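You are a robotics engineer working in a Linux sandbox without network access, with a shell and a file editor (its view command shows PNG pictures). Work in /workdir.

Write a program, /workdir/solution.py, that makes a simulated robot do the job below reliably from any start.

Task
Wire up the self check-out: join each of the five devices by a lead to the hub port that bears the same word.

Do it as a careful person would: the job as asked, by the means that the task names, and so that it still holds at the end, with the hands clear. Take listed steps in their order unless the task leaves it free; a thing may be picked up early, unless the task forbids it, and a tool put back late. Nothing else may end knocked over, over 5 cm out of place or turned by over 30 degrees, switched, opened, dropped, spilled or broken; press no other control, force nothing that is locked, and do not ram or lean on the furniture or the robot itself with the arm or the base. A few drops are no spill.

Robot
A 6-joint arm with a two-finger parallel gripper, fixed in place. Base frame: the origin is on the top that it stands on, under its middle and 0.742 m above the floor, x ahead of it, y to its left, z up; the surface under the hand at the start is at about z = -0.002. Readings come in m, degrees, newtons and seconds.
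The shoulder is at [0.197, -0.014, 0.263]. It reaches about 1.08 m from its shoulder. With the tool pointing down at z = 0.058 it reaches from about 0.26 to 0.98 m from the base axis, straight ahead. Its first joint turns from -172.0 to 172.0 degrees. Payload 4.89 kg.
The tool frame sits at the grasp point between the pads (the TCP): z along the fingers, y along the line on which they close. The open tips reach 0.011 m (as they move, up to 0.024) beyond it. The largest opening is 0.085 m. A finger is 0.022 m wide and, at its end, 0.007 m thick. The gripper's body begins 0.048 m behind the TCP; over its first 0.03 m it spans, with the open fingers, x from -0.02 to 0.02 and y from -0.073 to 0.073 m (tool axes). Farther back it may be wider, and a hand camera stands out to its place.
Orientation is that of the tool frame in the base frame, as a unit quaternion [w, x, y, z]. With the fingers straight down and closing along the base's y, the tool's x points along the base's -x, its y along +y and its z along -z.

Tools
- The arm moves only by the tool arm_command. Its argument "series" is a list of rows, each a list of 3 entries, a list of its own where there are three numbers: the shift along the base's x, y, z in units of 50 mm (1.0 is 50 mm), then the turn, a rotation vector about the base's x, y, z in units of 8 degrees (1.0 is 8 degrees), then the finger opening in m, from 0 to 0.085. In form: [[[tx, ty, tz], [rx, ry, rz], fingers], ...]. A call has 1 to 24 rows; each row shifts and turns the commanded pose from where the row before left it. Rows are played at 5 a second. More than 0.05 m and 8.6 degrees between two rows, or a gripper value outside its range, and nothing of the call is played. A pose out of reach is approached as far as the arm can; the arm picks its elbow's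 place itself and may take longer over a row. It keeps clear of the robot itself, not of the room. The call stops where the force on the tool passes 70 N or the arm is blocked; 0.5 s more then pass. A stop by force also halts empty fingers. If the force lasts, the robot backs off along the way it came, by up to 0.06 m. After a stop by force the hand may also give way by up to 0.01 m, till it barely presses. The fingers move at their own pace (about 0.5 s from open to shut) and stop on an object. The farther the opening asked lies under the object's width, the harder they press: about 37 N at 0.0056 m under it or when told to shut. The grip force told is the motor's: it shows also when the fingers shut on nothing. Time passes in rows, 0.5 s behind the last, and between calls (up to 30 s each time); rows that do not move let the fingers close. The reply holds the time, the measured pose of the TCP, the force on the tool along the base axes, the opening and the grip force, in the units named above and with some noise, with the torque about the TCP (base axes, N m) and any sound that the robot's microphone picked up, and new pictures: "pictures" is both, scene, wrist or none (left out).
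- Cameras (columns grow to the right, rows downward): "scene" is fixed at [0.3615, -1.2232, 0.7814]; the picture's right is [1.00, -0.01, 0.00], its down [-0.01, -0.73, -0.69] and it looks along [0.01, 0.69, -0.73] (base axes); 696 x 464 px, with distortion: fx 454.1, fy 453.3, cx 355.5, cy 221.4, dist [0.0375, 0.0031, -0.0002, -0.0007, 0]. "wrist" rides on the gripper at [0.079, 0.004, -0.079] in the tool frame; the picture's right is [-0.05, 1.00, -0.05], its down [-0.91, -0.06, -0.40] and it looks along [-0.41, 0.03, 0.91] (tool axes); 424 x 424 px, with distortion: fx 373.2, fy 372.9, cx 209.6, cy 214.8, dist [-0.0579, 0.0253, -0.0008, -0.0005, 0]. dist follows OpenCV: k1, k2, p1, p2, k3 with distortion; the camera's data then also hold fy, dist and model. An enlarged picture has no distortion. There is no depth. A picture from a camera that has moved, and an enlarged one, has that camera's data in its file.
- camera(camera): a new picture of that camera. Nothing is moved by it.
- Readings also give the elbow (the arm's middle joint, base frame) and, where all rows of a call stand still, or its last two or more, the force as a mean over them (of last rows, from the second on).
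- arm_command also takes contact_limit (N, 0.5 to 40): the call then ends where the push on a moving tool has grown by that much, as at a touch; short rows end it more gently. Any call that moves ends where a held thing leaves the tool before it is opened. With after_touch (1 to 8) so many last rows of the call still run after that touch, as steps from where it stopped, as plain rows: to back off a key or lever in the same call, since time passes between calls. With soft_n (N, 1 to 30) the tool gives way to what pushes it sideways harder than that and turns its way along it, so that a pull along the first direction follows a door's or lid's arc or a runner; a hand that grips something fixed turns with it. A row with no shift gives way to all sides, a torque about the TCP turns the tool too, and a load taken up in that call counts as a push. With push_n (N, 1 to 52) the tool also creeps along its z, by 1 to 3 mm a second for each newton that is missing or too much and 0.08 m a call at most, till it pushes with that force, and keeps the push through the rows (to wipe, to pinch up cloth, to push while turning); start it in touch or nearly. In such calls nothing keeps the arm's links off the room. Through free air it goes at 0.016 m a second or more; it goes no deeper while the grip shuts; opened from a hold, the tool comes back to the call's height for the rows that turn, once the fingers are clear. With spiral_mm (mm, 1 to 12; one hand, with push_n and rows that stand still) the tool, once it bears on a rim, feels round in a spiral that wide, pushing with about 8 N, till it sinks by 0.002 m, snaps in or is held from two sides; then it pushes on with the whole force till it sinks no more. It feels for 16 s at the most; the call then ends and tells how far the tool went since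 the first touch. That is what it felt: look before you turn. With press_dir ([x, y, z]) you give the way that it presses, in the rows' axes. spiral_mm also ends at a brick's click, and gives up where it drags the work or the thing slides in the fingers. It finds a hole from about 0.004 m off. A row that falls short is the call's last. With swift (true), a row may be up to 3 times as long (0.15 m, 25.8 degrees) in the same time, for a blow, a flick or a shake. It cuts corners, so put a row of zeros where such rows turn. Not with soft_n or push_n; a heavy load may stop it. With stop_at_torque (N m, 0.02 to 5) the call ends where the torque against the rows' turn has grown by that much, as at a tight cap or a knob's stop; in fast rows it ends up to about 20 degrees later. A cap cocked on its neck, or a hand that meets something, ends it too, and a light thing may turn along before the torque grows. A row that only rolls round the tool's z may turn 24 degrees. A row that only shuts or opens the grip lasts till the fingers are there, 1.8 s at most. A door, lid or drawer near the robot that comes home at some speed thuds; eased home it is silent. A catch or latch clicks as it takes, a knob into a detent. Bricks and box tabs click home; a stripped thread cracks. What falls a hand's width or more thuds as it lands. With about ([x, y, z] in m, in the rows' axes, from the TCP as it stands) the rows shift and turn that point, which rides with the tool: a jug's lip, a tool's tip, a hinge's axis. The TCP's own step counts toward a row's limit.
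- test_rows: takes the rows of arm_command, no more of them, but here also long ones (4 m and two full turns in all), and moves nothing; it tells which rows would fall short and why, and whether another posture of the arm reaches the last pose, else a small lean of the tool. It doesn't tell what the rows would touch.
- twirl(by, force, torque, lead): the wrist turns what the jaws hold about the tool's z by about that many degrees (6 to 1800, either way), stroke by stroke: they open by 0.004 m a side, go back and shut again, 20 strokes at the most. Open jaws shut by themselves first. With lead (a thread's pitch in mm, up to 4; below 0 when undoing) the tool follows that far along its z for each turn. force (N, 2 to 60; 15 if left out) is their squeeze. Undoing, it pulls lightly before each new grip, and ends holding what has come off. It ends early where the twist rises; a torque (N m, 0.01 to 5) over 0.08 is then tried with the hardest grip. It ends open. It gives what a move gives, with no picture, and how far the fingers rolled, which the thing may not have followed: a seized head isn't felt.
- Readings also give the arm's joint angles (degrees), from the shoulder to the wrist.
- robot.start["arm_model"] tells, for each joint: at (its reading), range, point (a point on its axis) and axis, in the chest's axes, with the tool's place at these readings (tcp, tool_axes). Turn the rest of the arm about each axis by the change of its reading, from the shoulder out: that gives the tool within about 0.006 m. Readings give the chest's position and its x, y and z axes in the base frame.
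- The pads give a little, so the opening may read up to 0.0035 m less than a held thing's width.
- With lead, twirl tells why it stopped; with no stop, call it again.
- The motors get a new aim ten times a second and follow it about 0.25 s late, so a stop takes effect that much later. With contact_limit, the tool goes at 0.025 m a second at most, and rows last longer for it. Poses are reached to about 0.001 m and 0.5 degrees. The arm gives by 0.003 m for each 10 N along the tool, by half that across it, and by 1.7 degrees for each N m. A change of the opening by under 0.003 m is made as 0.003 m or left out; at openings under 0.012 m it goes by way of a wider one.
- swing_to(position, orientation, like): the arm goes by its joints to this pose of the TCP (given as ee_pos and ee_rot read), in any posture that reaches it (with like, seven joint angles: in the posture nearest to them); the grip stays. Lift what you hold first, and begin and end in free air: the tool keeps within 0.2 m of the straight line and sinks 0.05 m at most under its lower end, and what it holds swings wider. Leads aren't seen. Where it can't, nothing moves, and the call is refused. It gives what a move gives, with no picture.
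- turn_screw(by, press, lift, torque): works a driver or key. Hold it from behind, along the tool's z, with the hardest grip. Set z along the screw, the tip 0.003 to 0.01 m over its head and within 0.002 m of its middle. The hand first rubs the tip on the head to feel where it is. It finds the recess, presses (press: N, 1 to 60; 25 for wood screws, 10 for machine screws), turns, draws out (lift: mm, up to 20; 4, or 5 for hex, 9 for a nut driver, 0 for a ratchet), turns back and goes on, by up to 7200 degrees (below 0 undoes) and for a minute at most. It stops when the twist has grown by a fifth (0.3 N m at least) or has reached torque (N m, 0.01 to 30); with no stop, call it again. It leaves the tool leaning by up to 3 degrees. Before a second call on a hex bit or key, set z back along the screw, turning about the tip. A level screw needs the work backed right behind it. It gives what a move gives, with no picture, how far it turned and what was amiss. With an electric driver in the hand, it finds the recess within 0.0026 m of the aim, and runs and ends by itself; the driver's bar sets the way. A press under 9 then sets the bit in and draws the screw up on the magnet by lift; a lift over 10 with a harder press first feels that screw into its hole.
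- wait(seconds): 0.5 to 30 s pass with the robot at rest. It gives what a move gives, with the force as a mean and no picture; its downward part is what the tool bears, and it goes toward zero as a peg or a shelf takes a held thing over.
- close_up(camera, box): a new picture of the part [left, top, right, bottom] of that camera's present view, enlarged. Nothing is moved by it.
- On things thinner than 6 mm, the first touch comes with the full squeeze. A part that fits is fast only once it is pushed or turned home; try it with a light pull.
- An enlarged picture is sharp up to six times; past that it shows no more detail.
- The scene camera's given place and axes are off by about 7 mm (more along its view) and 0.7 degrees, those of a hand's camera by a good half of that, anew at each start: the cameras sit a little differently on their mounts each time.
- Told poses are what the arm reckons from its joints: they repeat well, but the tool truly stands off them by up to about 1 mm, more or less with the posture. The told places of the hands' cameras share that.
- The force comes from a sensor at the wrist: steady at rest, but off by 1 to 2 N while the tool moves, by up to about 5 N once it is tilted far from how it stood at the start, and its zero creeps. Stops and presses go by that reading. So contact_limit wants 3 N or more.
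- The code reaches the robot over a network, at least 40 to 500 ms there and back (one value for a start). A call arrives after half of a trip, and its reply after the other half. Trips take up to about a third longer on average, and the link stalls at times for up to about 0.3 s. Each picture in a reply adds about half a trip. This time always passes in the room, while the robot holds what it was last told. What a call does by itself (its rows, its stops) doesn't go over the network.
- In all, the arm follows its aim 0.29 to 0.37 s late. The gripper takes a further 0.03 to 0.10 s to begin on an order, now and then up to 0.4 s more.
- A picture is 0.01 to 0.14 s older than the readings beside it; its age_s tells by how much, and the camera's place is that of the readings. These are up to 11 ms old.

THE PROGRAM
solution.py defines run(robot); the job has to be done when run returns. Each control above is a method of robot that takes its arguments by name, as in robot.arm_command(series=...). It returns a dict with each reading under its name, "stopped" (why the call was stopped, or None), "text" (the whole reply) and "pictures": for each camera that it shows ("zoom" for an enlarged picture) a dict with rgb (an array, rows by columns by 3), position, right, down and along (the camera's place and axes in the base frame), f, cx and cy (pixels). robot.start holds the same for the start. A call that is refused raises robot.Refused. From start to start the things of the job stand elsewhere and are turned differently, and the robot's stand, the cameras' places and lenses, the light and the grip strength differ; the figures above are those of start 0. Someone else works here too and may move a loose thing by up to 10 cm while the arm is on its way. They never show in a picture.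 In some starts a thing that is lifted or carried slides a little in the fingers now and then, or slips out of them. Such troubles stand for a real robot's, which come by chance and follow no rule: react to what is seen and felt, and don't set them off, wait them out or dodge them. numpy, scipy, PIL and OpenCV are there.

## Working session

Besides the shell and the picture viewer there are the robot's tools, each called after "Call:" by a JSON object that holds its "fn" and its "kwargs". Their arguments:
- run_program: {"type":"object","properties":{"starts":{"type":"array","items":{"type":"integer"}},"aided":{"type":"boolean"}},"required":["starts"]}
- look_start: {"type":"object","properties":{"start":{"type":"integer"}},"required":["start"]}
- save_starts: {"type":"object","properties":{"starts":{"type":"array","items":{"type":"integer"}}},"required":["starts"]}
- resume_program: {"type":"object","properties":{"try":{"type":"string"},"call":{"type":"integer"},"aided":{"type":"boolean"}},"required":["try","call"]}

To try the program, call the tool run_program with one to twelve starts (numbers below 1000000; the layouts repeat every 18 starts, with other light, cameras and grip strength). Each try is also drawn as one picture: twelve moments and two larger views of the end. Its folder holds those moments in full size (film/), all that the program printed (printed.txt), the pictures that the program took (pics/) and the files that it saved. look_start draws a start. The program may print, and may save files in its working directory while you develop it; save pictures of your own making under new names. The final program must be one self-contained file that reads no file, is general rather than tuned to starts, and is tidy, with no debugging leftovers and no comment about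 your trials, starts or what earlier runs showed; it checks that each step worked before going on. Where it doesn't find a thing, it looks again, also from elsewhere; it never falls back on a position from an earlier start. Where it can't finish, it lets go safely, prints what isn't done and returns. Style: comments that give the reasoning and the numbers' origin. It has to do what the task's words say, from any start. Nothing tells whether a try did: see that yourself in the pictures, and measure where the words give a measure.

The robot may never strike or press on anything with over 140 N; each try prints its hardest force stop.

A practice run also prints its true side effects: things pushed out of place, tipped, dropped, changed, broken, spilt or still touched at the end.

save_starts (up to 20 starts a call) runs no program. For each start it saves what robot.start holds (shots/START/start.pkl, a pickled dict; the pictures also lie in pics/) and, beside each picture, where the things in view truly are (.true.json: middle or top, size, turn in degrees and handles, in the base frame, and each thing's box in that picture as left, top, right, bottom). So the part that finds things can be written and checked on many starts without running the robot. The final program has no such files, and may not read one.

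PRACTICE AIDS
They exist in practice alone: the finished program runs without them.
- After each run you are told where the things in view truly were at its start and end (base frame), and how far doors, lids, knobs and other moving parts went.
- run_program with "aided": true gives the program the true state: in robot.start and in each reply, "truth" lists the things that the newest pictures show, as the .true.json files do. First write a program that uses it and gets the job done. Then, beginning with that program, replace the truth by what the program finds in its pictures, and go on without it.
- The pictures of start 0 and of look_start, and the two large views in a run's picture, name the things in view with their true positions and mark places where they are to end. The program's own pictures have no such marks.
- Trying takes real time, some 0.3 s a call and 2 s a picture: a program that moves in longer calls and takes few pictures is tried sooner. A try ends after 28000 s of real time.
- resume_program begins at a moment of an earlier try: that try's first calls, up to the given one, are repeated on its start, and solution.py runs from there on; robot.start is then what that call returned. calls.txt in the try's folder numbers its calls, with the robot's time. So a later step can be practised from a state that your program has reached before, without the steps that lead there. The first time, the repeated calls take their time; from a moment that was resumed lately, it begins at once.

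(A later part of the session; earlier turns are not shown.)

View /workdir/v/a.png

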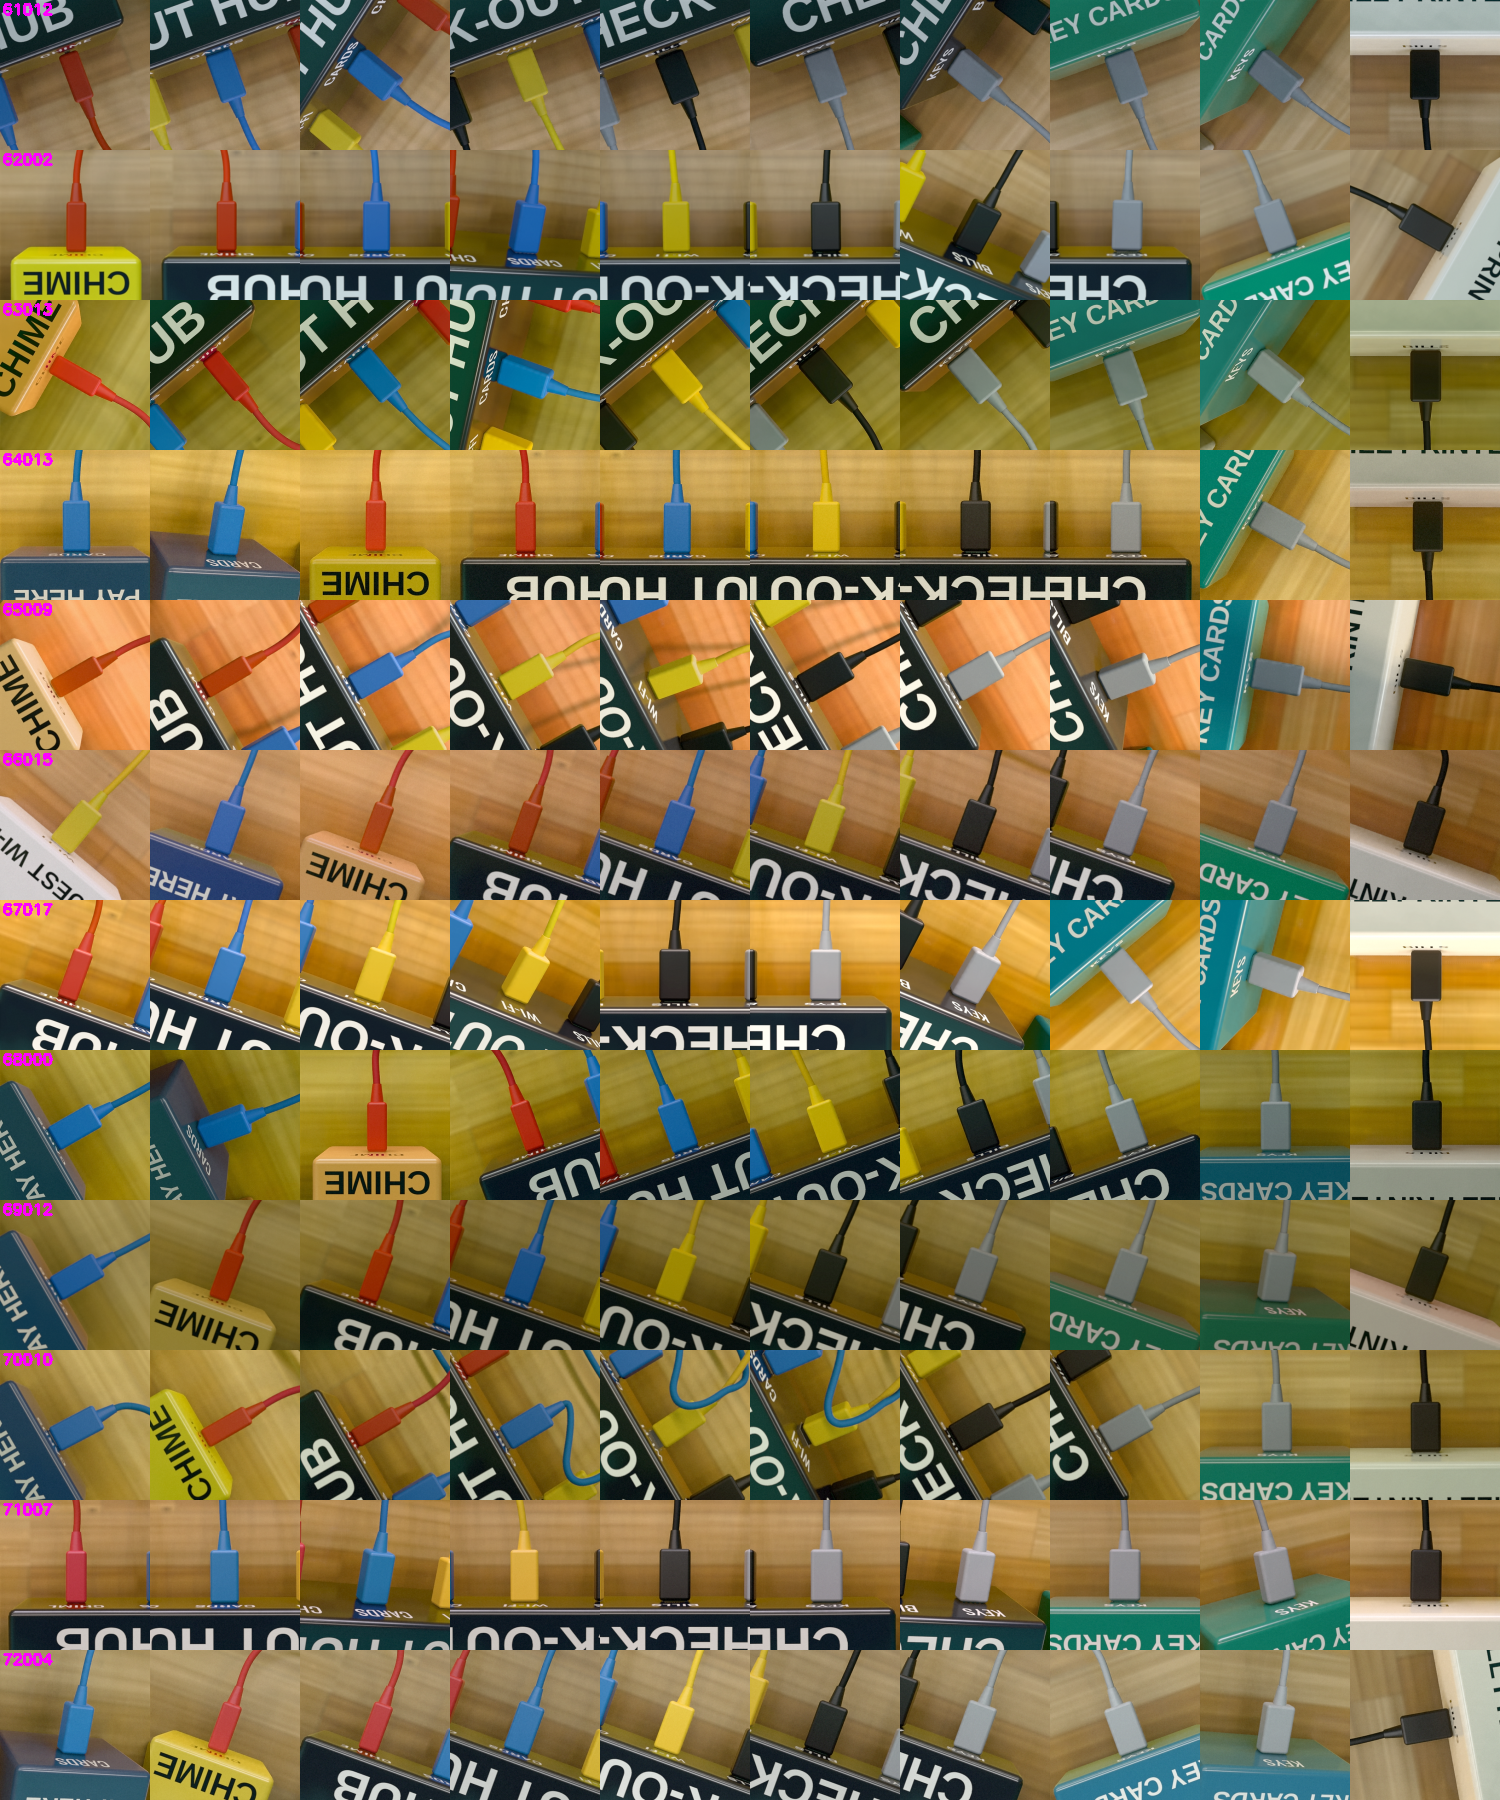

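View /workdir/runs/051_start70010/film.png

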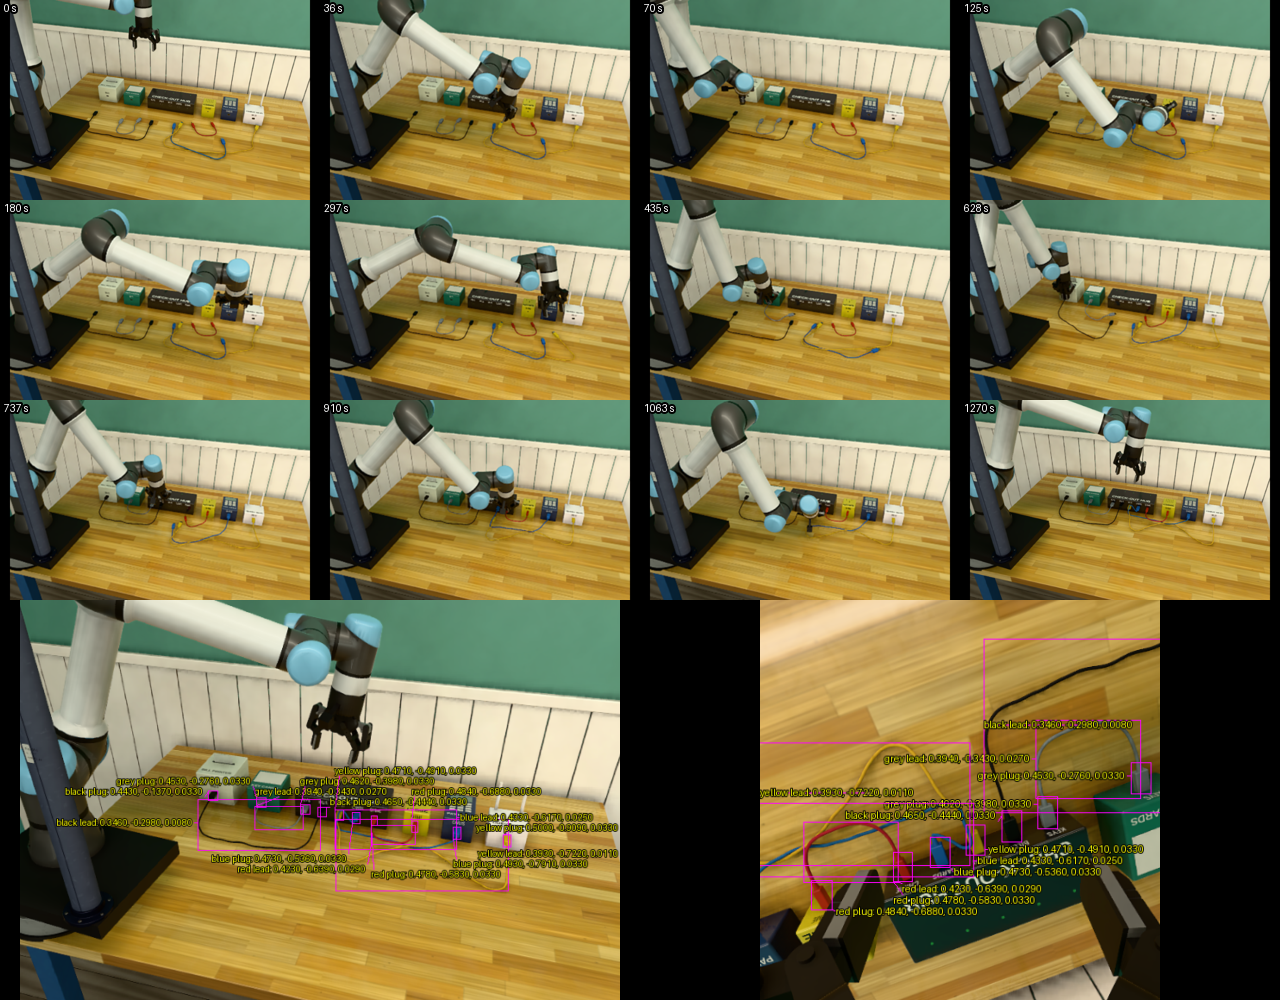

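```bash
cd /workdir && ls runs/051_start70010 runs/051_start70010/film; ls runs/051_start70010/pics | wc -l; cat v/al.py v/ow.py v/cn.py v/end.py
```

```text
runs/051_start70010:
calls.txt
film
film.png
pics
printed.txt
solution.py

runs/051_start70010/film:
00_0s.png
01_36s.png
02_70s.png
03_125s.png
04_180s.png
05_297s.png
06_435s.png
07_628s.png
08_737s.png
09_910s.png
10_1063s.png
11_1270s.png
406
# all pictures of an unaided run in a range
import sys,glob,cv2,numpy as np,os,json
d='/workdir/runs/'+sys.argv[1]; lo,hi,S=map(int,sys.argv[2:5]); ims=[]
for f in sorted(glob.glob(d+'/pics/*.png'),key=lambda f:int(os.path.basename(f).split('_')[0])):
    if lo<=int(os.path.basename(f).split('_')[0])<=hi:
        im=cv2.resize((255*(cv2.imread(f)/255)**0.7).astype(np.uint8),(S,S),interpolation=cv2.INTER_AREA); cv2.putText(im,os.path.basename(f)[:3],(2,14),0,0.5,(255,0,255),2); ims.append(im)
n=1600//S; ims+=[ims[0]*0]*(-len(ims)%n)
cv2.imwrite('/workdir/v/a.png',np.vstack([np.hstack(ims[k:k+n]) for k in range(0,len(ims),n)]))
# whole wrist pictures of a run in a range
import sys,glob,cv2,numpy as np,os
d='/workdir/runs/'+sys.argv[1]; lo,hi,S=map(int,sys.argv[2:5]); ims=[]
for f in sorted(glob.glob(d+'/pics/*wrist.png'),key=lambda f:int(os.path.basename(f).split('_')[0])):
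    n=int(os.path.basename(f).split('_')[0])
    if lo<=n<=hi:
        im=cv2.resize(cv2.imread(f),(S,S),interpolation=cv2.INTER_AREA); cv2.putText(im,str(n),(2,14),0,0.5,(255,0,255),2); ims.append(im)
n=1600//S; ims=ims[:4*n]; ims+=[ims[0]*0]*(-len(ims)%n)
cv2.imwrite('/workdir/v/a.png',np.vstack([np.hstack(ims[k:k+n]) for k in range(0,len(ims),n)]))
# calls after given picture numbers: cn.py RUNDIR count n...
import glob,os,sys
d='/workdir/runs/'+sys.argv[1]
calls=[l.split() for l in open(d+'/calls.txt')]
pc=[c for c in calls if c[3] in('camera','close_up')]
fs=sorted(glob.glob(d+'/pics/*.png'),key=lambda f:int(os.path.basename(f).split('_')[0]))[2:]
for c,f in zip(pc,fs):
    n=os.path.basename(f).split('_')[0]
    if n in sys.argv[3:]: print(n,[x[0]+' '+x[1]+' '+x[3][:4] for x in calls[int(c[0])-1:int(c[0])+int(sys.argv[2])]])
# the last ten enlarged pictures of each run: the final look at each port
import sys,glob,cv2,numpy as np,os
rows=[]
for d in sorted(glob.glob('/workdir/runs/%s_*'%sys.argv[1])):
    fs=sorted(glob.glob(d+'/pics/*.png'),key=lambda f:int(os.path.basename(f).split('_')[0]))[-10:]
    r=np.hstack([cv2.resize((255*(cv2.imread(f)/255)**0.75).astype(np.uint8),(150,150),interpolation=cv2.INTER_AREA) for f in fs]); cv2.putText(r,d.split('start')[1],(2,14),0,0.5,(255,0,255),2); rows.append(r)
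cv2.imwrite('/workdir/v/a.png',np.vstack(rows))
```

```bash
cd /workdir && cat src/i_main.py
```

```text
# ---------------------------------------------------------------- the job

# Looks for a lost plug, round the table before its port and then on toward its lead's other port:
# (ahead, aside, distance, elevation, bearing).
SEARCH = [(ahead, aside, *station) for asides in ((0, 0.15, -0.15), (0.3, 0.45)) for ahead, *station in (
    (-0.11, 0.33, 85, 0), (-0.07, 0.25, 50, 0), (-0.24, 0.3, 65, 180), (-0.12, 0.26, 50, 90), (-0.12, 0.26, 50, -90))
    for aside in asides]


def attempt(action, *arguments):
    """A part of the job that fails is reported, and the rest goes on."""
    try:
        return action(*arguments)
    except Trouble as trouble:
        print(trouble)
        return None


class Wiring:
    """Keeps track of the ten plugs and works till all are in their ports."""

    def __init__(self, arm, pairs):
        self.arm, self.row = arm, arm.kin.row
        arm.kin.housings = housings(pairs, self.row)
        scale = np.ptp(self.row.into([on_hub.p for on_hub, _ in pairs])[:, 1]) / 0.192      # all sizes vary together
        pairs = sorted(pairs, key=lambda pair: np.linalg.norm(pair[0].p - pair[1].p))
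        self.leads, self.ends = [Lead(name, scale) for name in LEADS], []
        for lead in self.leads:         # of two leads of a kind, the shorter gets the nearer device
            pair = next((pair for pair in pairs if pair[0].kind == lead.kind), None)
            if pair is None:
                raise Trouble(f"no ports fit the {lead.name} lead")
            pairs.remove(pair)
            frames = [Pose(port.p, self.row.R) for port in pair]
            self.ends += [End(arm.kin, lead, frame, frames[0]) for frame in frames]
        self.planner = Planner(arm.kin, self.ends)
        self.last_handled = None

    def confirmed(self, lead, guess, known):
        """Check a guess in an enlarged picture. Gives the plug's frame, or None.

        Cords and wood fit the outline by 0.45 at most. A known plug that has not moved may be half hidden and fit less.
        """
        spot = guess.out(lead.middle)
        view = self.arm.close_up(spot, 0.088)
        seated = [end.port.out(lead.middle) - view.pose.p for end in self.ends if end.lead is lead and end.seated]
        fits = [fit_lying(view, lead, start) for start in [guess] + plug_guesses(view, lead, spot, 0.016, self.row, 2)]
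        for plug, quality in sorted(fits, key=lambda fit: -merit(view, lead, *fit)):
            sight = unit(plug.out(lead.middle) - view.pose.p)
            unmoved = any(np.linalg.norm(other.p - plug.p) < 2.5 * MM for other in known)
            if (quality > (0.33 if unmoved else 0.47) and lead.shows_at(plug, view)
                    and view.sees(plug.out([[(0, 0, 0), (-lead.body - lead.relief / 2, 0, 0)]])).all()
                    and all(np.linalg.norm(np.cross(other, sight)) > 0.015 for other in seated)):
                return plug
        return None

    def plugs_in(self, view, lead, spot, radius):
        """The lying plugs of a lead that a picture shows. New ones, and any at the spot, are checked enlarged."""
        ends, found = [end for end in self.ends if end.lead is lead and not end.seated], []
        known = [end.plug for end in ends if end.plug]
        fits = [fit_lying(view, lead, guess) for guess in plug_guesses(view, lead, spot, radius, self.row, 6)]
        guesses = [plug for plug, quality in sorted(fits, key=lambda fit: -fit[1]) if quality > 0.57]
        for plug in guesses + [plug for plug in known if np.linalg.norm(plug.p - spot) < 0.03]:
            if len(found) == len(ends) or lead.apart(plug, found) < 0.012:
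                continue
            if lead.apart(plug, known) > 2 * MM or np.linalg.norm(plug.p - spot) < 0.03:
                plug = self.confirmed(lead, plug, known)
            if plug and lead.apart(plug, found) > 0.012:
                found.append(plug)
        return found

    def look_at(self, spot, distance, elevation=85, bearing=0):
        """Look at a part of the table and bring what is known of the lying plugs up to date. Gives the picture."""
        self.arm.set_posture(1)
        if not self.arm.aim_camera(spot, stations(self.row, distance, elevation, bearing)):
            return None
        view = self.arm.picture()
        self.planner.note_cords(view)
        for lead in self.leads:
            ends = [end for end in self.ends if end.lead is lead and not end.seated]
            if not ends:
                continue
            plugs = self.plugs_in(view, lead, spot, 0.6 * distance)
            plugs += [end.plug for end in ends
                      if end.plug and np.linalg.norm(end.plug.p - spot) > 0.03 and lead.apart(end.plug, plugs) > 0.02]
            plugs = plugs[:len(ends)]
            for end in ends:
                end.plug = None
            apart = [[np.sum((end.port.p - plug.p) ** 2) for plug in plugs] for end in ends]
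            for a, b in zip(*optimize.linear_sum_assignment(apart)):        # this way no lead crosses itself
                ends[a].plug = plugs[b]
        return view

    def draw_out(self, end):
        """Draw a plug that cannot be taken where it lies some way by its cord."""
        end.drawn_out = True
        for bearing in (0, 180):
            view = end.plug and self.look_at(end.plug.out([-0.12, 0, 0]), 0.33, 75, bearing)
            pull = view and end.plug and self.planner.cord_pull(end, cord_behind(view, end.lead, end.plug))
            if pull:
                posture, way = pull
                spot, end.plug = end.plug.p + way[-1].p - way[1].p, None
                self.arm.set_posture(posture)
                Handling(self.arm, end.lead).pull_cord(way)
                self.look_at(spot, 0.33)
                return

    def gap_at(self, end):
        """How far the shoulder of the plug in a port stands off the housing, seen from above; None if no plug shows."""
        self.arm.set_posture(1)
        spot = end.port.out(end.lead.middle)
        for elevation, bearing in ((88, 0), (65, 60), (65, -60)):
            if self.arm.aim_camera(spot, stations(self.row, 0.25, elevation, bearing)):
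                view = self.arm.close_up(spot, 0.085)
                plug, quality = search_plug(view, end.lead, end.port @ Pose([-0.004, 0, 0]), (4, 0.9, 0.1, 0, 0.1, 2))
                if quality > 0.5 and end.lead.shows_at(plug, view):
                    return -end.port.into(plug.p)[0]
        return None

    def inspect(self, end):
        """Look at a port. Unless it is just as it should be, feel for its plug and press that home."""
        gap = self.gap_at(end)
        as_expected = gap is not None and gap < 2 * MM if end.seated else gap is None
        if end.grips and not as_expected:
            hand, pose = Handling(self.arm, end.lead), end.port @ Pose([-0.01, 0, 0]) @ (end.regrip or end.grips[0])
            self.arm.set_posture(end.posture)
            self.arm.go_to(drawn_off(self.arm.kin, pose), end.lead.width + 0.01)
            self.arm.line(pose, 0.01)
            end.seated = bool(attempt(hand.press_home, end.port))
            hand.release()
        if end.seated:
            end.plug = None

    def search(self):
        """Look for the plugs whose places are not known. One that was handled may have been left standing in a port."""
        for end in self.ends:
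            twin = next(other for other in self.ends if other.lead is end.lead and other is not end)
            here, there = self.row.into([end.port.p, twin.port.p])[:, 1]
            while not (end.seated or end.plug) and end.looks < len(SEARCH):
                ahead, aside, *station = SEARCH[end.looks]
                end.looks += 1
                self.look_at(self.row.out([ahead, here + aside * np.sign(there - here), 0]), *station)
                if end.looks == 1 and end.failed_grips and not end.plug:
                    for other in (end, twin):
                        if not other.seated:
                            self.inspect(other)

    def carry_out(self, plan):
        end = plan.end
        hand = Handling(self.arm, end.lead, len(end.failed_grips))
        end.tries, end.looks, self.last_handled = end.tries + 1, 0, end
        self.planner.cord_maps.clear()
        eye = (self.arm.pose @ self.arm.mount).p
        try:
            self.arm.set_posture(plan.posture)
            hand.take(end.plug, plan.grip, plan.opening, eye)
            hand.carry(plan.resting_place or end.first_port, plan.sidestep)
            if plan.resting_place:
                hand.lay_down(plan.resting_place)
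                end.plug = plan.resting_place
                return
            if end.regrip:
                hand.take_anew(end.first_port, end.regrip)
                hand.carry(end.port)
            end.plug, end.seated = None, hand.insert(end.port, 3 * MM) or hand.press_home(end.port)
            hand.release()
        except Trouble as trouble:
            print(f"{end.name}: {trouble}")
            end.plug = hand.give_up() or end.plug
        if not end.seated:
            end.failed_grips.append(plan.grip)
            if not hand.taken_at and len(end.failed_grips) > 1:     # perhaps another lead hangs across it
                self.draw_out(end)

    def step(self, patient):
        """Get on with one plug. Gives False when there is nothing that can be done."""
        self.search()
        plan = self.planner.choose(patient, self.last_handled)
        if not plan:
            return False
        if plan.resting_place:
            self.look_at(plan.resting_place.out(plan.end.lead.middle), 0.33)
        if plan.end.plug:
            spot = plan.end.plug.out(plan.end.lead.middle)
            self.look_at(spot, 0.24)            # cords drag plugs about, so the plan is made anew from a fresh look
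            plan = self.planner.choose(patient, plan.end)
            if plan and not plan.grip:
                self.draw_out(plan.end)
            elif plan and np.linalg.norm(plan.end.plug.p - spot) < 0.03:
                self.carry_out(plan)
        return True

    def work_round(self, patient):
        """Plug in what can be plugged in, then look at every port."""
        for end in self.ends:
            end.tries = end.looks = 0
        for end in self.planner.at_hand(patient):       # left over from the last round
            attempt(self.draw_out, end)
        for _ in range(4 * len(self.ends)):
            if attempt(self.step, patient) is False:
                break
        for end in sorted(self.ends, key=lambda end: self.row.into(end.port.p)[1]):
            attempt(self.inspect, end)

    def finish(self):
        """Work in rounds till all is done. The last round leaves no port free for another end."""
        for patient in (True, True, True, False):
            self.work_round(patient)
            if all(end.seated for end in self.ends):
                return


def survey(arm):
    """Find the hub, the ports and their words. Should that fail, it is begun again from where the arm then is."""
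    for attempts_left in (2, 1, 0):
        try:
            find_hub(arm)
            calibrate(arm)
            return Wiring(arm, pair_ports(survey_ports(arm), arm.kin.row))
        except Trouble as trouble:
            if not attempts_left:
                raise
            print(f"{trouble}; looking again")


def run(robot):
    arm = Arm(robot)
    try:
        wiring = survey(arm)
    except Trouble as trouble:
        print(f"Not done: {trouble}. No lead has been touched.")
        return
    wiring.finish()
    attempt(arm.aim_camera, wiring.row.out([-0.05, 0, 0]), stations(wiring.row, 0.4, 70))   # ends high up and open
    left = [end.name for end in wiring.ends if not end.seated]
    print("Not done: " + ", ".join(left) + "." if left else "All five leads are plugged in at both ends.")
```

```bash
cd /workdir && cat src/h_handle.py
```

```text
# ---------------------------------------------------------------- handling a plug

PUSH_STEP = 1.5 * MM    # adds about 5 N where the plug does not move
MOST_PUSH = 48          # N: the stiffest push fits take 45
STIFFNESS = 5000        # N/m: the arm gives by 2 mm for 10 N, about
EMPTY = 1 * MM          # shut fingers read less than this; on a 5.3 mm cord, with the pads' give, at least 1.8 mm
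# Tries at a port: mm sideways and upward, degrees of roll, and the rise in N that tells a stuck nose. A port
# draws the nose in from about 1.3 mm aside and 2 mm above or below. A cord's twist can leave a plug rolled in the pads.
PECKS = ((0, 0, 0, 7), (0, 0, 0, 10), (0, 1.8, 0, 7), (0, -1.8, 0, 7), (0, 0, 6, 10), (0, 0, -6, 10),
         (1.7, 0, 0, 7), (-1.7, 0, 0, 7), (0, 0, 0, 18))
# Held across its edges, a plug may have rolled much farther, mostly toward lying flat between the pads.
CORNER_PECKS = PECKS[:2] + ((0, 0, 9, 10), (0, 0, 18, 10), (0, 0, -9, 10)) + PECKS[2:]


def drawn_off(kin, pose):
    """Where the open fingers go from a plug: up, and back along their length if the arm can."""
    away = pose.shifted(0.015 * UP - 0.025 * pose.R[:, 2])
    return away if kin.workable([away]) else pose.shifted(0.04 * UP)


class Handling:
    """The moves with one plug. While it is held, grip is the tool's frame in the plug's."""

    def __init__(self, arm, lead, failures=0):
        self.arm, self.lead = arm, lead
        self.grip = self.first_grip = self.taken_at = None
        # A well-held plug's edges show by 0.5 or more. After failures less will do, in case the light is to blame.
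        self.least_edge = 0.45 / (1 + failures // 2)
        # A nose that misses stops at its own length, and a port's catch begins 4 mm from home. Half way it is inside.
        self.inside = -(lead.nose + 4 * MM) / 2

    @property
    def plug(self):
        return self.arm.pose @ self.grip.inverse()

    @property
    def holds(self):
        return self.grip is not None and self.arm.width > EMPTY

    @property
    def by_edges(self):
        return abs(self.grip.R[2, 1]) > 0.3

    def view_of(self, plug):
        return self.arm.close_up(plug.out(self.lead.middle), 0.085)

    def move(self, poses):
        """Move with the plug, but not against a pull of its cord."""
        for _ in range(3):
            stopped = self.arm.play(poses, contact_limit=7)["stopped"]
            if not self.holds:
                raise Trouble("the plug slipped out of the fingers")
            if not stopped:
                return
            wrist = self.arm.pose.out(-0.2 * UP)        # tells how far the move has come, even where it only turns
            poses = poses[np.argmin([np.linalg.norm(pose.out(-0.2 * UP) - wrist) for pose in poses]):]
        raise Trouble("something holds the plug back")

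    def look_again(self, plug, eye):
        """Find a lying plug from just over it, since it may have been moved while the arm was on its way.

        From behind, the camera tells well where the plug lies sideways, but not lengthwise. One that rests on
        a cord is higher than it was taken to be, on the line of sight from the eye that saw it last.
        """
        view, sight = self.view_of(plug), eye - plug.out(self.lead.middle)
        fits = [fit_plug([view], self.lead, plug.shifted(sight * z / sight[2]), (0.15, 1.5, 0, 0, 0, 1), 2 * MM)
                for z in (0, *np.arange(6, 25, 3) * MM)]         # a cord is nearly 6 mm thick
        best = max(fits, key=lambda fit: fit[1])
        if best[1] > max(0.45, fits[0][1] + 0.25):
            return best[0]
        if fits[0][1] > 0.35 or self.lead.shows_at(plug, view):
            return fits[0][0]
        raise Trouble("the plug is not where it was")

    def take(self, plug, grip, opening, eye):
        arm, lead = self.arm, self.lead
        arm.go_to((plug @ grip).shifted(HOVER * UP), opening)
        arm.play(through([arm.pose] + [(plug @ grip).shifted(0.028 * UP)] * 2, step=0.015))
        plug = self.look_again(plug, eye)
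        arm.settle_at((plug @ grip).shifted(0.014 * UP))
        touched = arm.line(plug @ grip, 0.003, contact_limit=4)["stopped"]
        if touched:
            arm.shift(0.5 * MM * UP)
        if arm.pose.p[2] - (plug @ grip).p[2] > 5 * MM:
            raise Trouble("a finger came down on something" if touched else "the arm does not get down to the plug")
        arm.grip(0)
        if arm.width > lead.width + 2 * MM + lead.height * abs(grip.R[2, 1]):       # a cord beside it is caught too
            arm.grip(arm.width + 4 * MM)
            arm.settle_at((plug @ grip).shifted(4 * MM * UP))
            arm.grip(0)
        if arm.width < EMPTY:
            raise Trouble("the fingers shut on nothing")
        self.grip = self.first_grip = plug.inverse() @ arm.pose
        self.taken_at = plug

    def carry(self, goal, sidestep=(0, 0)):
        self.move(carrying_way(self.arm.kin.row, self.lead, self.plug, goal, self.grip, sidestep))

    def look_in_hand(self, tolerance):
        """See how the plug sits now. It can slide and pitch in the pads; less than the tolerance is taken for noise."""
        view, tip = self.view_of(self.plug), [self.lead.nose, 0, 0]
        plug, _ = fit_plug([view], self.lead, self.plug, (1.5, 0.5, 1, 0.1, 3, 0.5), 2 * MM)
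        edges = edge_profiles(view, self.lead, plug, 0.4 * MM)[1].max(1)
        if edges.sum() <= self.least_edge * len(edges):
            raise Trouble("the plug sits askew in the fingers")
        _, aside, up = self.plug.into(plug.out(tip))
        self.grip = (plug if abs(up) > tolerance else self.plug @ Pose([0, aside, 0])).inverse() @ self.arm.pose

    def push(self, port, as_far_as, zero, firmness=np.inf):
        """Push in steps, giving way sideways, till the plug is so far in, or home, or stuck. Gives the last force."""
        arm, trail, snaps, past_snap = self.arm, [], self.arm.snaps, 0
        force = np.zeros(3)
        while past_snap < 2 and len(trail) < 40:
            sideways = np.sign(force[1:]) * np.maximum(np.abs(force[1:]) - 1, 0) / STIFFNESS
            arm.shift(port.R @ [PUSH_STEP, *np.clip(sideways, -0.6 * MM, 0.6 * MM)])
            depth, force = port.into(self.plug.p)[0], (arm.force - zero) @ port.R
            past_snap += arm.snaps > snaps
            trail.append((depth, -force[0]))
            # A plug that goes in moves on as the push grows. One that stands on the housing does not.
            stuck = any(depth - earlier < 0.5 * MM and -force[0] - push > firmness for earlier, push in trail)
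            if depth > as_far_as or -force[0] > MOST_PUSH or stuck and depth < self.inside:
                break
        return force

    def ease(self, port, zero):
        """Take the load off the hand, so that it does not spring when the fingers open."""
        for _ in range(5):
            force = (self.arm.force - zero) @ port.R
            if np.linalg.norm(force) < 2.5:
                return
            self.arm.shift(port.R @ force / STIFFNESS * 0.9)

    def insert(self, port, as_far_as):
        """Lower the carried plug before a port and push it in. Gives whether it was heard to snap home.

        Without that snap a plug may just have slid in the fingers. One that is deep in its port resists a light pull.
        """
        arm, nose, width, slant = self.arm, self.lead.nose, self.arm.width, self.grip.R[2, 1]
        self.move([port @ Pose([-nose - 0.006, 0, 0]) @ self.grip] * 2)
        for count, (y, z, roll, firmness) in enumerate(CORNER_PECKS if self.by_edges else PECKS):
            self.look_in_hand(0 if count == 1 else 2 * MM)
            before = port @ Pose([-nose - 2 * MM, y * MM, z * MM], turn((1, 0, 0), roll if slant < 0 else -roll))
            if roll and not arm.kin.workable([before @ self.grip]):
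                continue
            arm.settle_at(before @ self.grip)
            zero, snaps = arm.resting_force(), arm.snaps
            self.push(port, as_far_as, zero, firmness)
            entered = port.into(self.plug.p)[0] > self.inside
            self.ease(port, zero)
            if arm.snaps > snaps or entered and as_far_as < 0:
                return arm.snaps > snaps
            backed_off = arm.pose.shifted(-0.005 * port.R[:, 0])
            if entered and arm.line(backed_off, 0.001, contact_limit=4)["stopped"]:
                self.ease(port, zero)
                return False
            self.move([backed_off])
            if arm.width < width - 2.5 * MM:
                raise Trouble("the plug has rolled over in the fingers")
        raise Trouble("the plug does not go into its port")

    def press_home(self, port):
        """Push on a plug's back, with the fingers round its relief: a stiff port wants more than the pads' friction.

        Gives whether it was heard or felt to be home.
        """
        arm, lead = self.arm, self.lead
        rot = port.R.T @ arm.pose.R
        arm.grip(lead.width + 0.01)
        self.grip = Pose([-lead.body, 0, 0] - rot @ (-PAD_HALF, 0, TIP), rot)
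        arm.settle_at(port @ Pose([2 * MM - lead.nose, 0, 0]) @ self.grip)
        arm.grip(2 * lead.radii[0] - 1 * MM)
        zero, snaps = arm.resting_force(), arm.snaps
        push = -self.push(port, 3 * MM, zero)[0]
        home = arm.snaps > snaps or push > 30 and port.into(self.plug.p)[0] > -2 * MM
        self.ease(port, zero)
        return home

    def release(self):
        self.arm.grip(self.lead.width + 0.01)
        self.grip = None
        self.arm.line(drawn_off(self.arm.kin, self.arm.pose), 0.015)

    def lay_down(self, place):
        self.arm.line(place @ self.grip, 0.005, contact_limit=5)
        self.release()

    def take_anew(self, port, grip):
        """Stand the plug half way in a port, which holds it, and draw it out again in another grip."""
        arm = self.arm
        self.insert(port, -0.45 * self.lead.nose)
        plug = port @ Pose([port.into(self.plug.p)[0], 0, 0])
        arm.grip(0.028)
        self.grip = None
        arm.line(plug @ grip)
        arm.settle_at(plug @ grip)
        arm.grip(0)
        self.grip = grip
        arm.line(port @ Pose([-self.lead.nose - STAND_OFF, 0, 0]) @ grip, 0.003)

    def pull_cord(self, way):
        arm = self.arm
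        arm.go_to(way[0].shifted(HOVER * UP), CORD_OPENING)
        arm.line(way[0].shifted(0.014 * UP), 0.015)
        if arm.line(way[0], 0.003, contact_limit=4)["stopped"]:
            arm.shift(0.5 * MM * UP)
        arm.grip(0)
        if arm.width > EMPTY:
            arm.play(way[1:], contact_limit=7)
        else:
            print(f"the {self.lead.name} lead: the fingers missed its cord")
        self.release()

    def bring_back(self):
        """Carry a plug that was held across its edges to where it lay. If it has rolled flat, the hand is righted."""
        if self.arm.width < self.lead.width + 1 * MM:
            self.grip = self.first_grip
        self.arm.play(carrying_way(self.arm.kin.row, self.lead, self.plug, self.taken_at, self.grip), contact_limit=7)

    def give_up(self):
        """After a mishap: set down what the fingers may hold, and get them clear. Gives where a taken plug may lie.

        It is let go within easy reach, and 45 mm from the housings, or its cord may prop it up against them. One that
        is held by its broad faces is tilted past its diagonal first, so that it falls on one of them.
        """
        arm, lead, row = self.arm, self.lead, self.arm.kin.row
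        if self.holds:
            arm.shift(min(0, -0.045 - row.into(self.plug.p)[0]) * row.R[:, 0], 0.005, contact_limit=20)
            if self.by_edges:
                self.bring_back()
            if lead.height - 1 * MM < arm.width < lead.width - 2 * MM:
                tilted = (self.plug @ Pose(rot=turn((1, 0, 0), roll)) @ self.grip for roll in (45, -45))
                arm.line(next((pose for pose in tilted if arm.kin.workable([pose])), arm.pose), contact_limit=7)
            arm.shift((lead.height / 2 - row.into(self.plug.p)[2]) * UP, 0.005, contact_limit=5)
        plug = self.grip and self.plug
        self.release()
        return plug and level_pose([*plug.p[:2], row.p[2] + lead.height / 2], heading_of(plug.R[:, 0]))
```

```bash
cd /workdir && export OMP_NUM_THREADS=1 && python3 v/al.py 051_start70010 270 395 133; cp v/a.png v/b.png; sed -n '600,873p' runs/051_start70010/calls.txt | awk '{printf "%s:%s:%s ", $1,$2,substr($4,1,5)}'
```

```text
600:915.5:arm_c 601:916.5:arm_c 602:917.7:arm_c 603:918.9:arm_c 604:920.4:arm_c 605:921.8:arm_c 606:922.1:test_ 607:924.8:arm_c 608:925.0:camer 609:926.1:close 610:927.0:test_ 611:930.3:arm_c 612:931.7:arm_c 613:932.0:close 614:933.3:arm_c 615:934.4:arm_c 616:936.2:arm_c 617:937.5:arm_c 618:942.5:arm_c 619:944.6:arm_c 620:946.2:arm_c 621:947.8:arm_c 622:950.9:arm_c 623:952.1:arm_c 624:953.6:arm_c 625:955.2:arm_c 626:955.4:test_ 627:958.1:arm_c 628:958.5:camer 629:959.8:close 630:961.1:test_ 631:962.6:arm_c 632:962.8:camer 633:964.0:close 634:964.8:test_ 635:968.1:arm_c 636:969.6:arm_c 637:969.9:close 638:971.2:arm_c 639:972.2:arm_c 640:973.7:arm_c 641:974.8:arm_c 642:976.0:arm_c 643:977.6:arm_c 644:979.1:arm_c 645:979.3:test_ 646:982.0:arm_c 647:982.4:camer 648:983.9:close 649:984.8:close 650:985.8:test_ 651:988.6:arm_c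 652:990.1:arm_c 653:992.0:arm_c 654:993.3:arm_c 655:995.8:arm_c 656:997.0:arm_c 657:998.5:arm_c 658:1000.0:arm_c 659:1000.3:test_ 660:1002.1:arm_c 661:1002.4:camer 662:1003.9:close 663:1005.1:test_ 664:1007.0:arm_c 665:1007.2:camer 666:1008.5:close 667:1009.3:test_ 668:1012.2:arm_c 669:1013.7:arm_c 670:1014.1:close 671:1015.4:arm_c 672:1016.5:arm_c 673:1018.0:arm_c 674:1019.1:arm_c 675:1020.4:arm_c 676:1021.8:arm_c 677:1023.4:arm_c 678:1023.7:test_ 679:1025.6:arm_c 680:1025.8:camer 681:1027.5:close 682:1028.5:test_ 683:1030.9:arm_c 684:1032.3:arm_c 685:1034.5:arm_c 686:1035.6:arm_c 687:1036.8:arm_c 688:1038.8:arm_c 689:1040.1:arm_c 690:1041.6:arm_c 691:1043.2:arm_c 692:1043.5:test_ 693:1045.4:arm_c 694:1045.6:camer 695:1047.2:close 696:1048.4:test_ 697:1050.2:arm_c 698:1050.5:camer 699:1051.8:close 700:1052.7:test_ 701:1056.3:arm_c 702:1057.9:arm_c 703:1058.3:close 704:1059.7:arm_c 705:1060.9:arm_c 706:1062.6:arm_c 707:1063.7:arm_c 708:1064.7:arm_c 709:1066.2:arm_c 710:1067.9:arm_c 711:1068.2:test_ 712:1070.9:arm_c 713:1071.2:camer 714:1073.1:test_ 715:1075.6:arm_c 716:1077.0:arm_c 717:1078.9:arm_c 718:1080.3:arm_c 719:1082.3:arm_c 720:1083.6:arm_c 721:1085.1:arm_c 722:1086.7:arm_c 723:1087.0:test_ 724:1088.8:arm_c 725:1089.2:camer 726:1090.9:close 727:1092.2:test_ 728:1094.0:arm_c 729:1094.3:camer 730:1095.6:close 731:1096.5:test_ 732:1099.4:arm_c 733:1100.8:arm_c 734:1101.1:close 735:1102.5:arm_c 736:1103.5:arm_c 737:1105.1:arm_c 738:1106.2:arm_c 739:1107.5:arm_c 740:1108.9:arm_c 741:1110.5:arm_c 742:1110.8:test_ 743:1113.2:arm_c 744:1113.5:camer 745:1115.3:close 746:1116.4:test_ 747:1118.9:arm_c 748:1120.4:arm_c 749:1122.2:arm_c 750:1123.5:arm_c 751:1125.6:arm_c 752:1126.8:arm_c 753:1128.3:arm_c 754:1129.9:arm_c 755:1130.2:test_ 756:1132.0:arm_c 757:1132.3:camer 758:1134.0:close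 759:1135.3:test_ 760:1137.2:arm_c 761:1137.5:camer 762:1138.8:close 763:1139.7:test_ 764:1142.6:arm_c 765:1144.1:arm_c 766:1144.4:close 767:1145.7:arm_c 768:1146.8:arm_c 769:1148.7:arm_c 770:1150.0:arm_c 771:1155.0:arm_c 772:1156.1:arm_c 773:1157.9:arm_c 774:1158.1:close 775:1159.3:arm_c 776:1160.4:arm_c 777:1161.6:arm_c 778:1162.7:arm_c 779:1163.8:arm_c 780:1164.8:arm_c 781:1165.9:arm_c 782:1167.0:arm_c 783:1168.0:arm_c 784:1169.1:arm_c 785:1170.1:arm_c 786:1171.2:arm_c 787:1172.2:arm_c 788:1173.3:arm_c 789:1174.4:arm_c 790:1175.4:arm_c 791:1176.5:arm_c 792:1177.6:arm_c 793:1178.7:arm_c 794:1179.8:arm_c 795:1180.8:arm_c 796:1181.9:arm_c 797:1182.9:arm_c 798:1184.1:arm_c 799:1185.2:arm_c 800:1186.3:arm_c 801:1188.4:arm_c 802:1189.9:arm_c 803:1191.5:arm_c 804:1191.7:test_ 805:1193.0:arm_c 806:1194.6:arm_c 807:1194.9:test_ 808:1198.0:arm_c 809:1198.3:close 810:1199.0:test_ 811:1200.9:arm_c 812:1201.2:close 813:1202.0:test_ 814:1203.9:arm_c 815:1204.2:close 816:1204.9:test_ 817:1206.4:arm_c 818:1206.6:close 819:1207.3:test_ 820:1208.8:arm_c 821:1209.1:close 822:1209.8:test_ 823:1211.7:arm_c 824:1212.0:close 825:1212.5:test_ 826:1215.6:arm_c 827:1217.5:arm_c 828:1218.5:arm_c 829:1219.6:arm_c 830:1220.7:arm_c 831:1221.9:arm_c 832:1223.2:arm_c 833:1224.2:arm_c 834:1225.3:arm_c 835:1226.3:arm_c 836:1227.4:arm_c 837:1228.4:arm_c 838:1229.5:arm_c 839:1230.6:arm_c 840:1231.7:arm_c 841:1232.7:arm_c 842:1233.8:arm_c 843:1235.1:arm_c 844:1236.2:arm_c 845:1237.2:arm_c 846:1238.3:arm_c 847:1239.4:arm_c 848:1240.5:arm_c 849:1241.5:arm_c 850:1242.6:arm_c 851:1243.6:arm_c 852:1244.8:arm_c 853:1245.8:arm_c 854:1246.9:arm_c 855:1248.0:arm_c 856:1249.0:arm_c 857:1250.3:arm_c 858:1251.7:arm_c 859:1252.3:test_ 860:1255.4:arm_c 861:1255.7:close 862:1256.4:test_ 863:1257.9:arm_c 864:1258.1:close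 865:1258.9:test_ 866:1261.5:arm_c 867:1261.8:close 868:1263.3:arm_c 869:1263.6:test_ 870:1265.4:arm_c 871:1265.7:close 872:1266.4:test_ 873:1269.4:arm_c 
```

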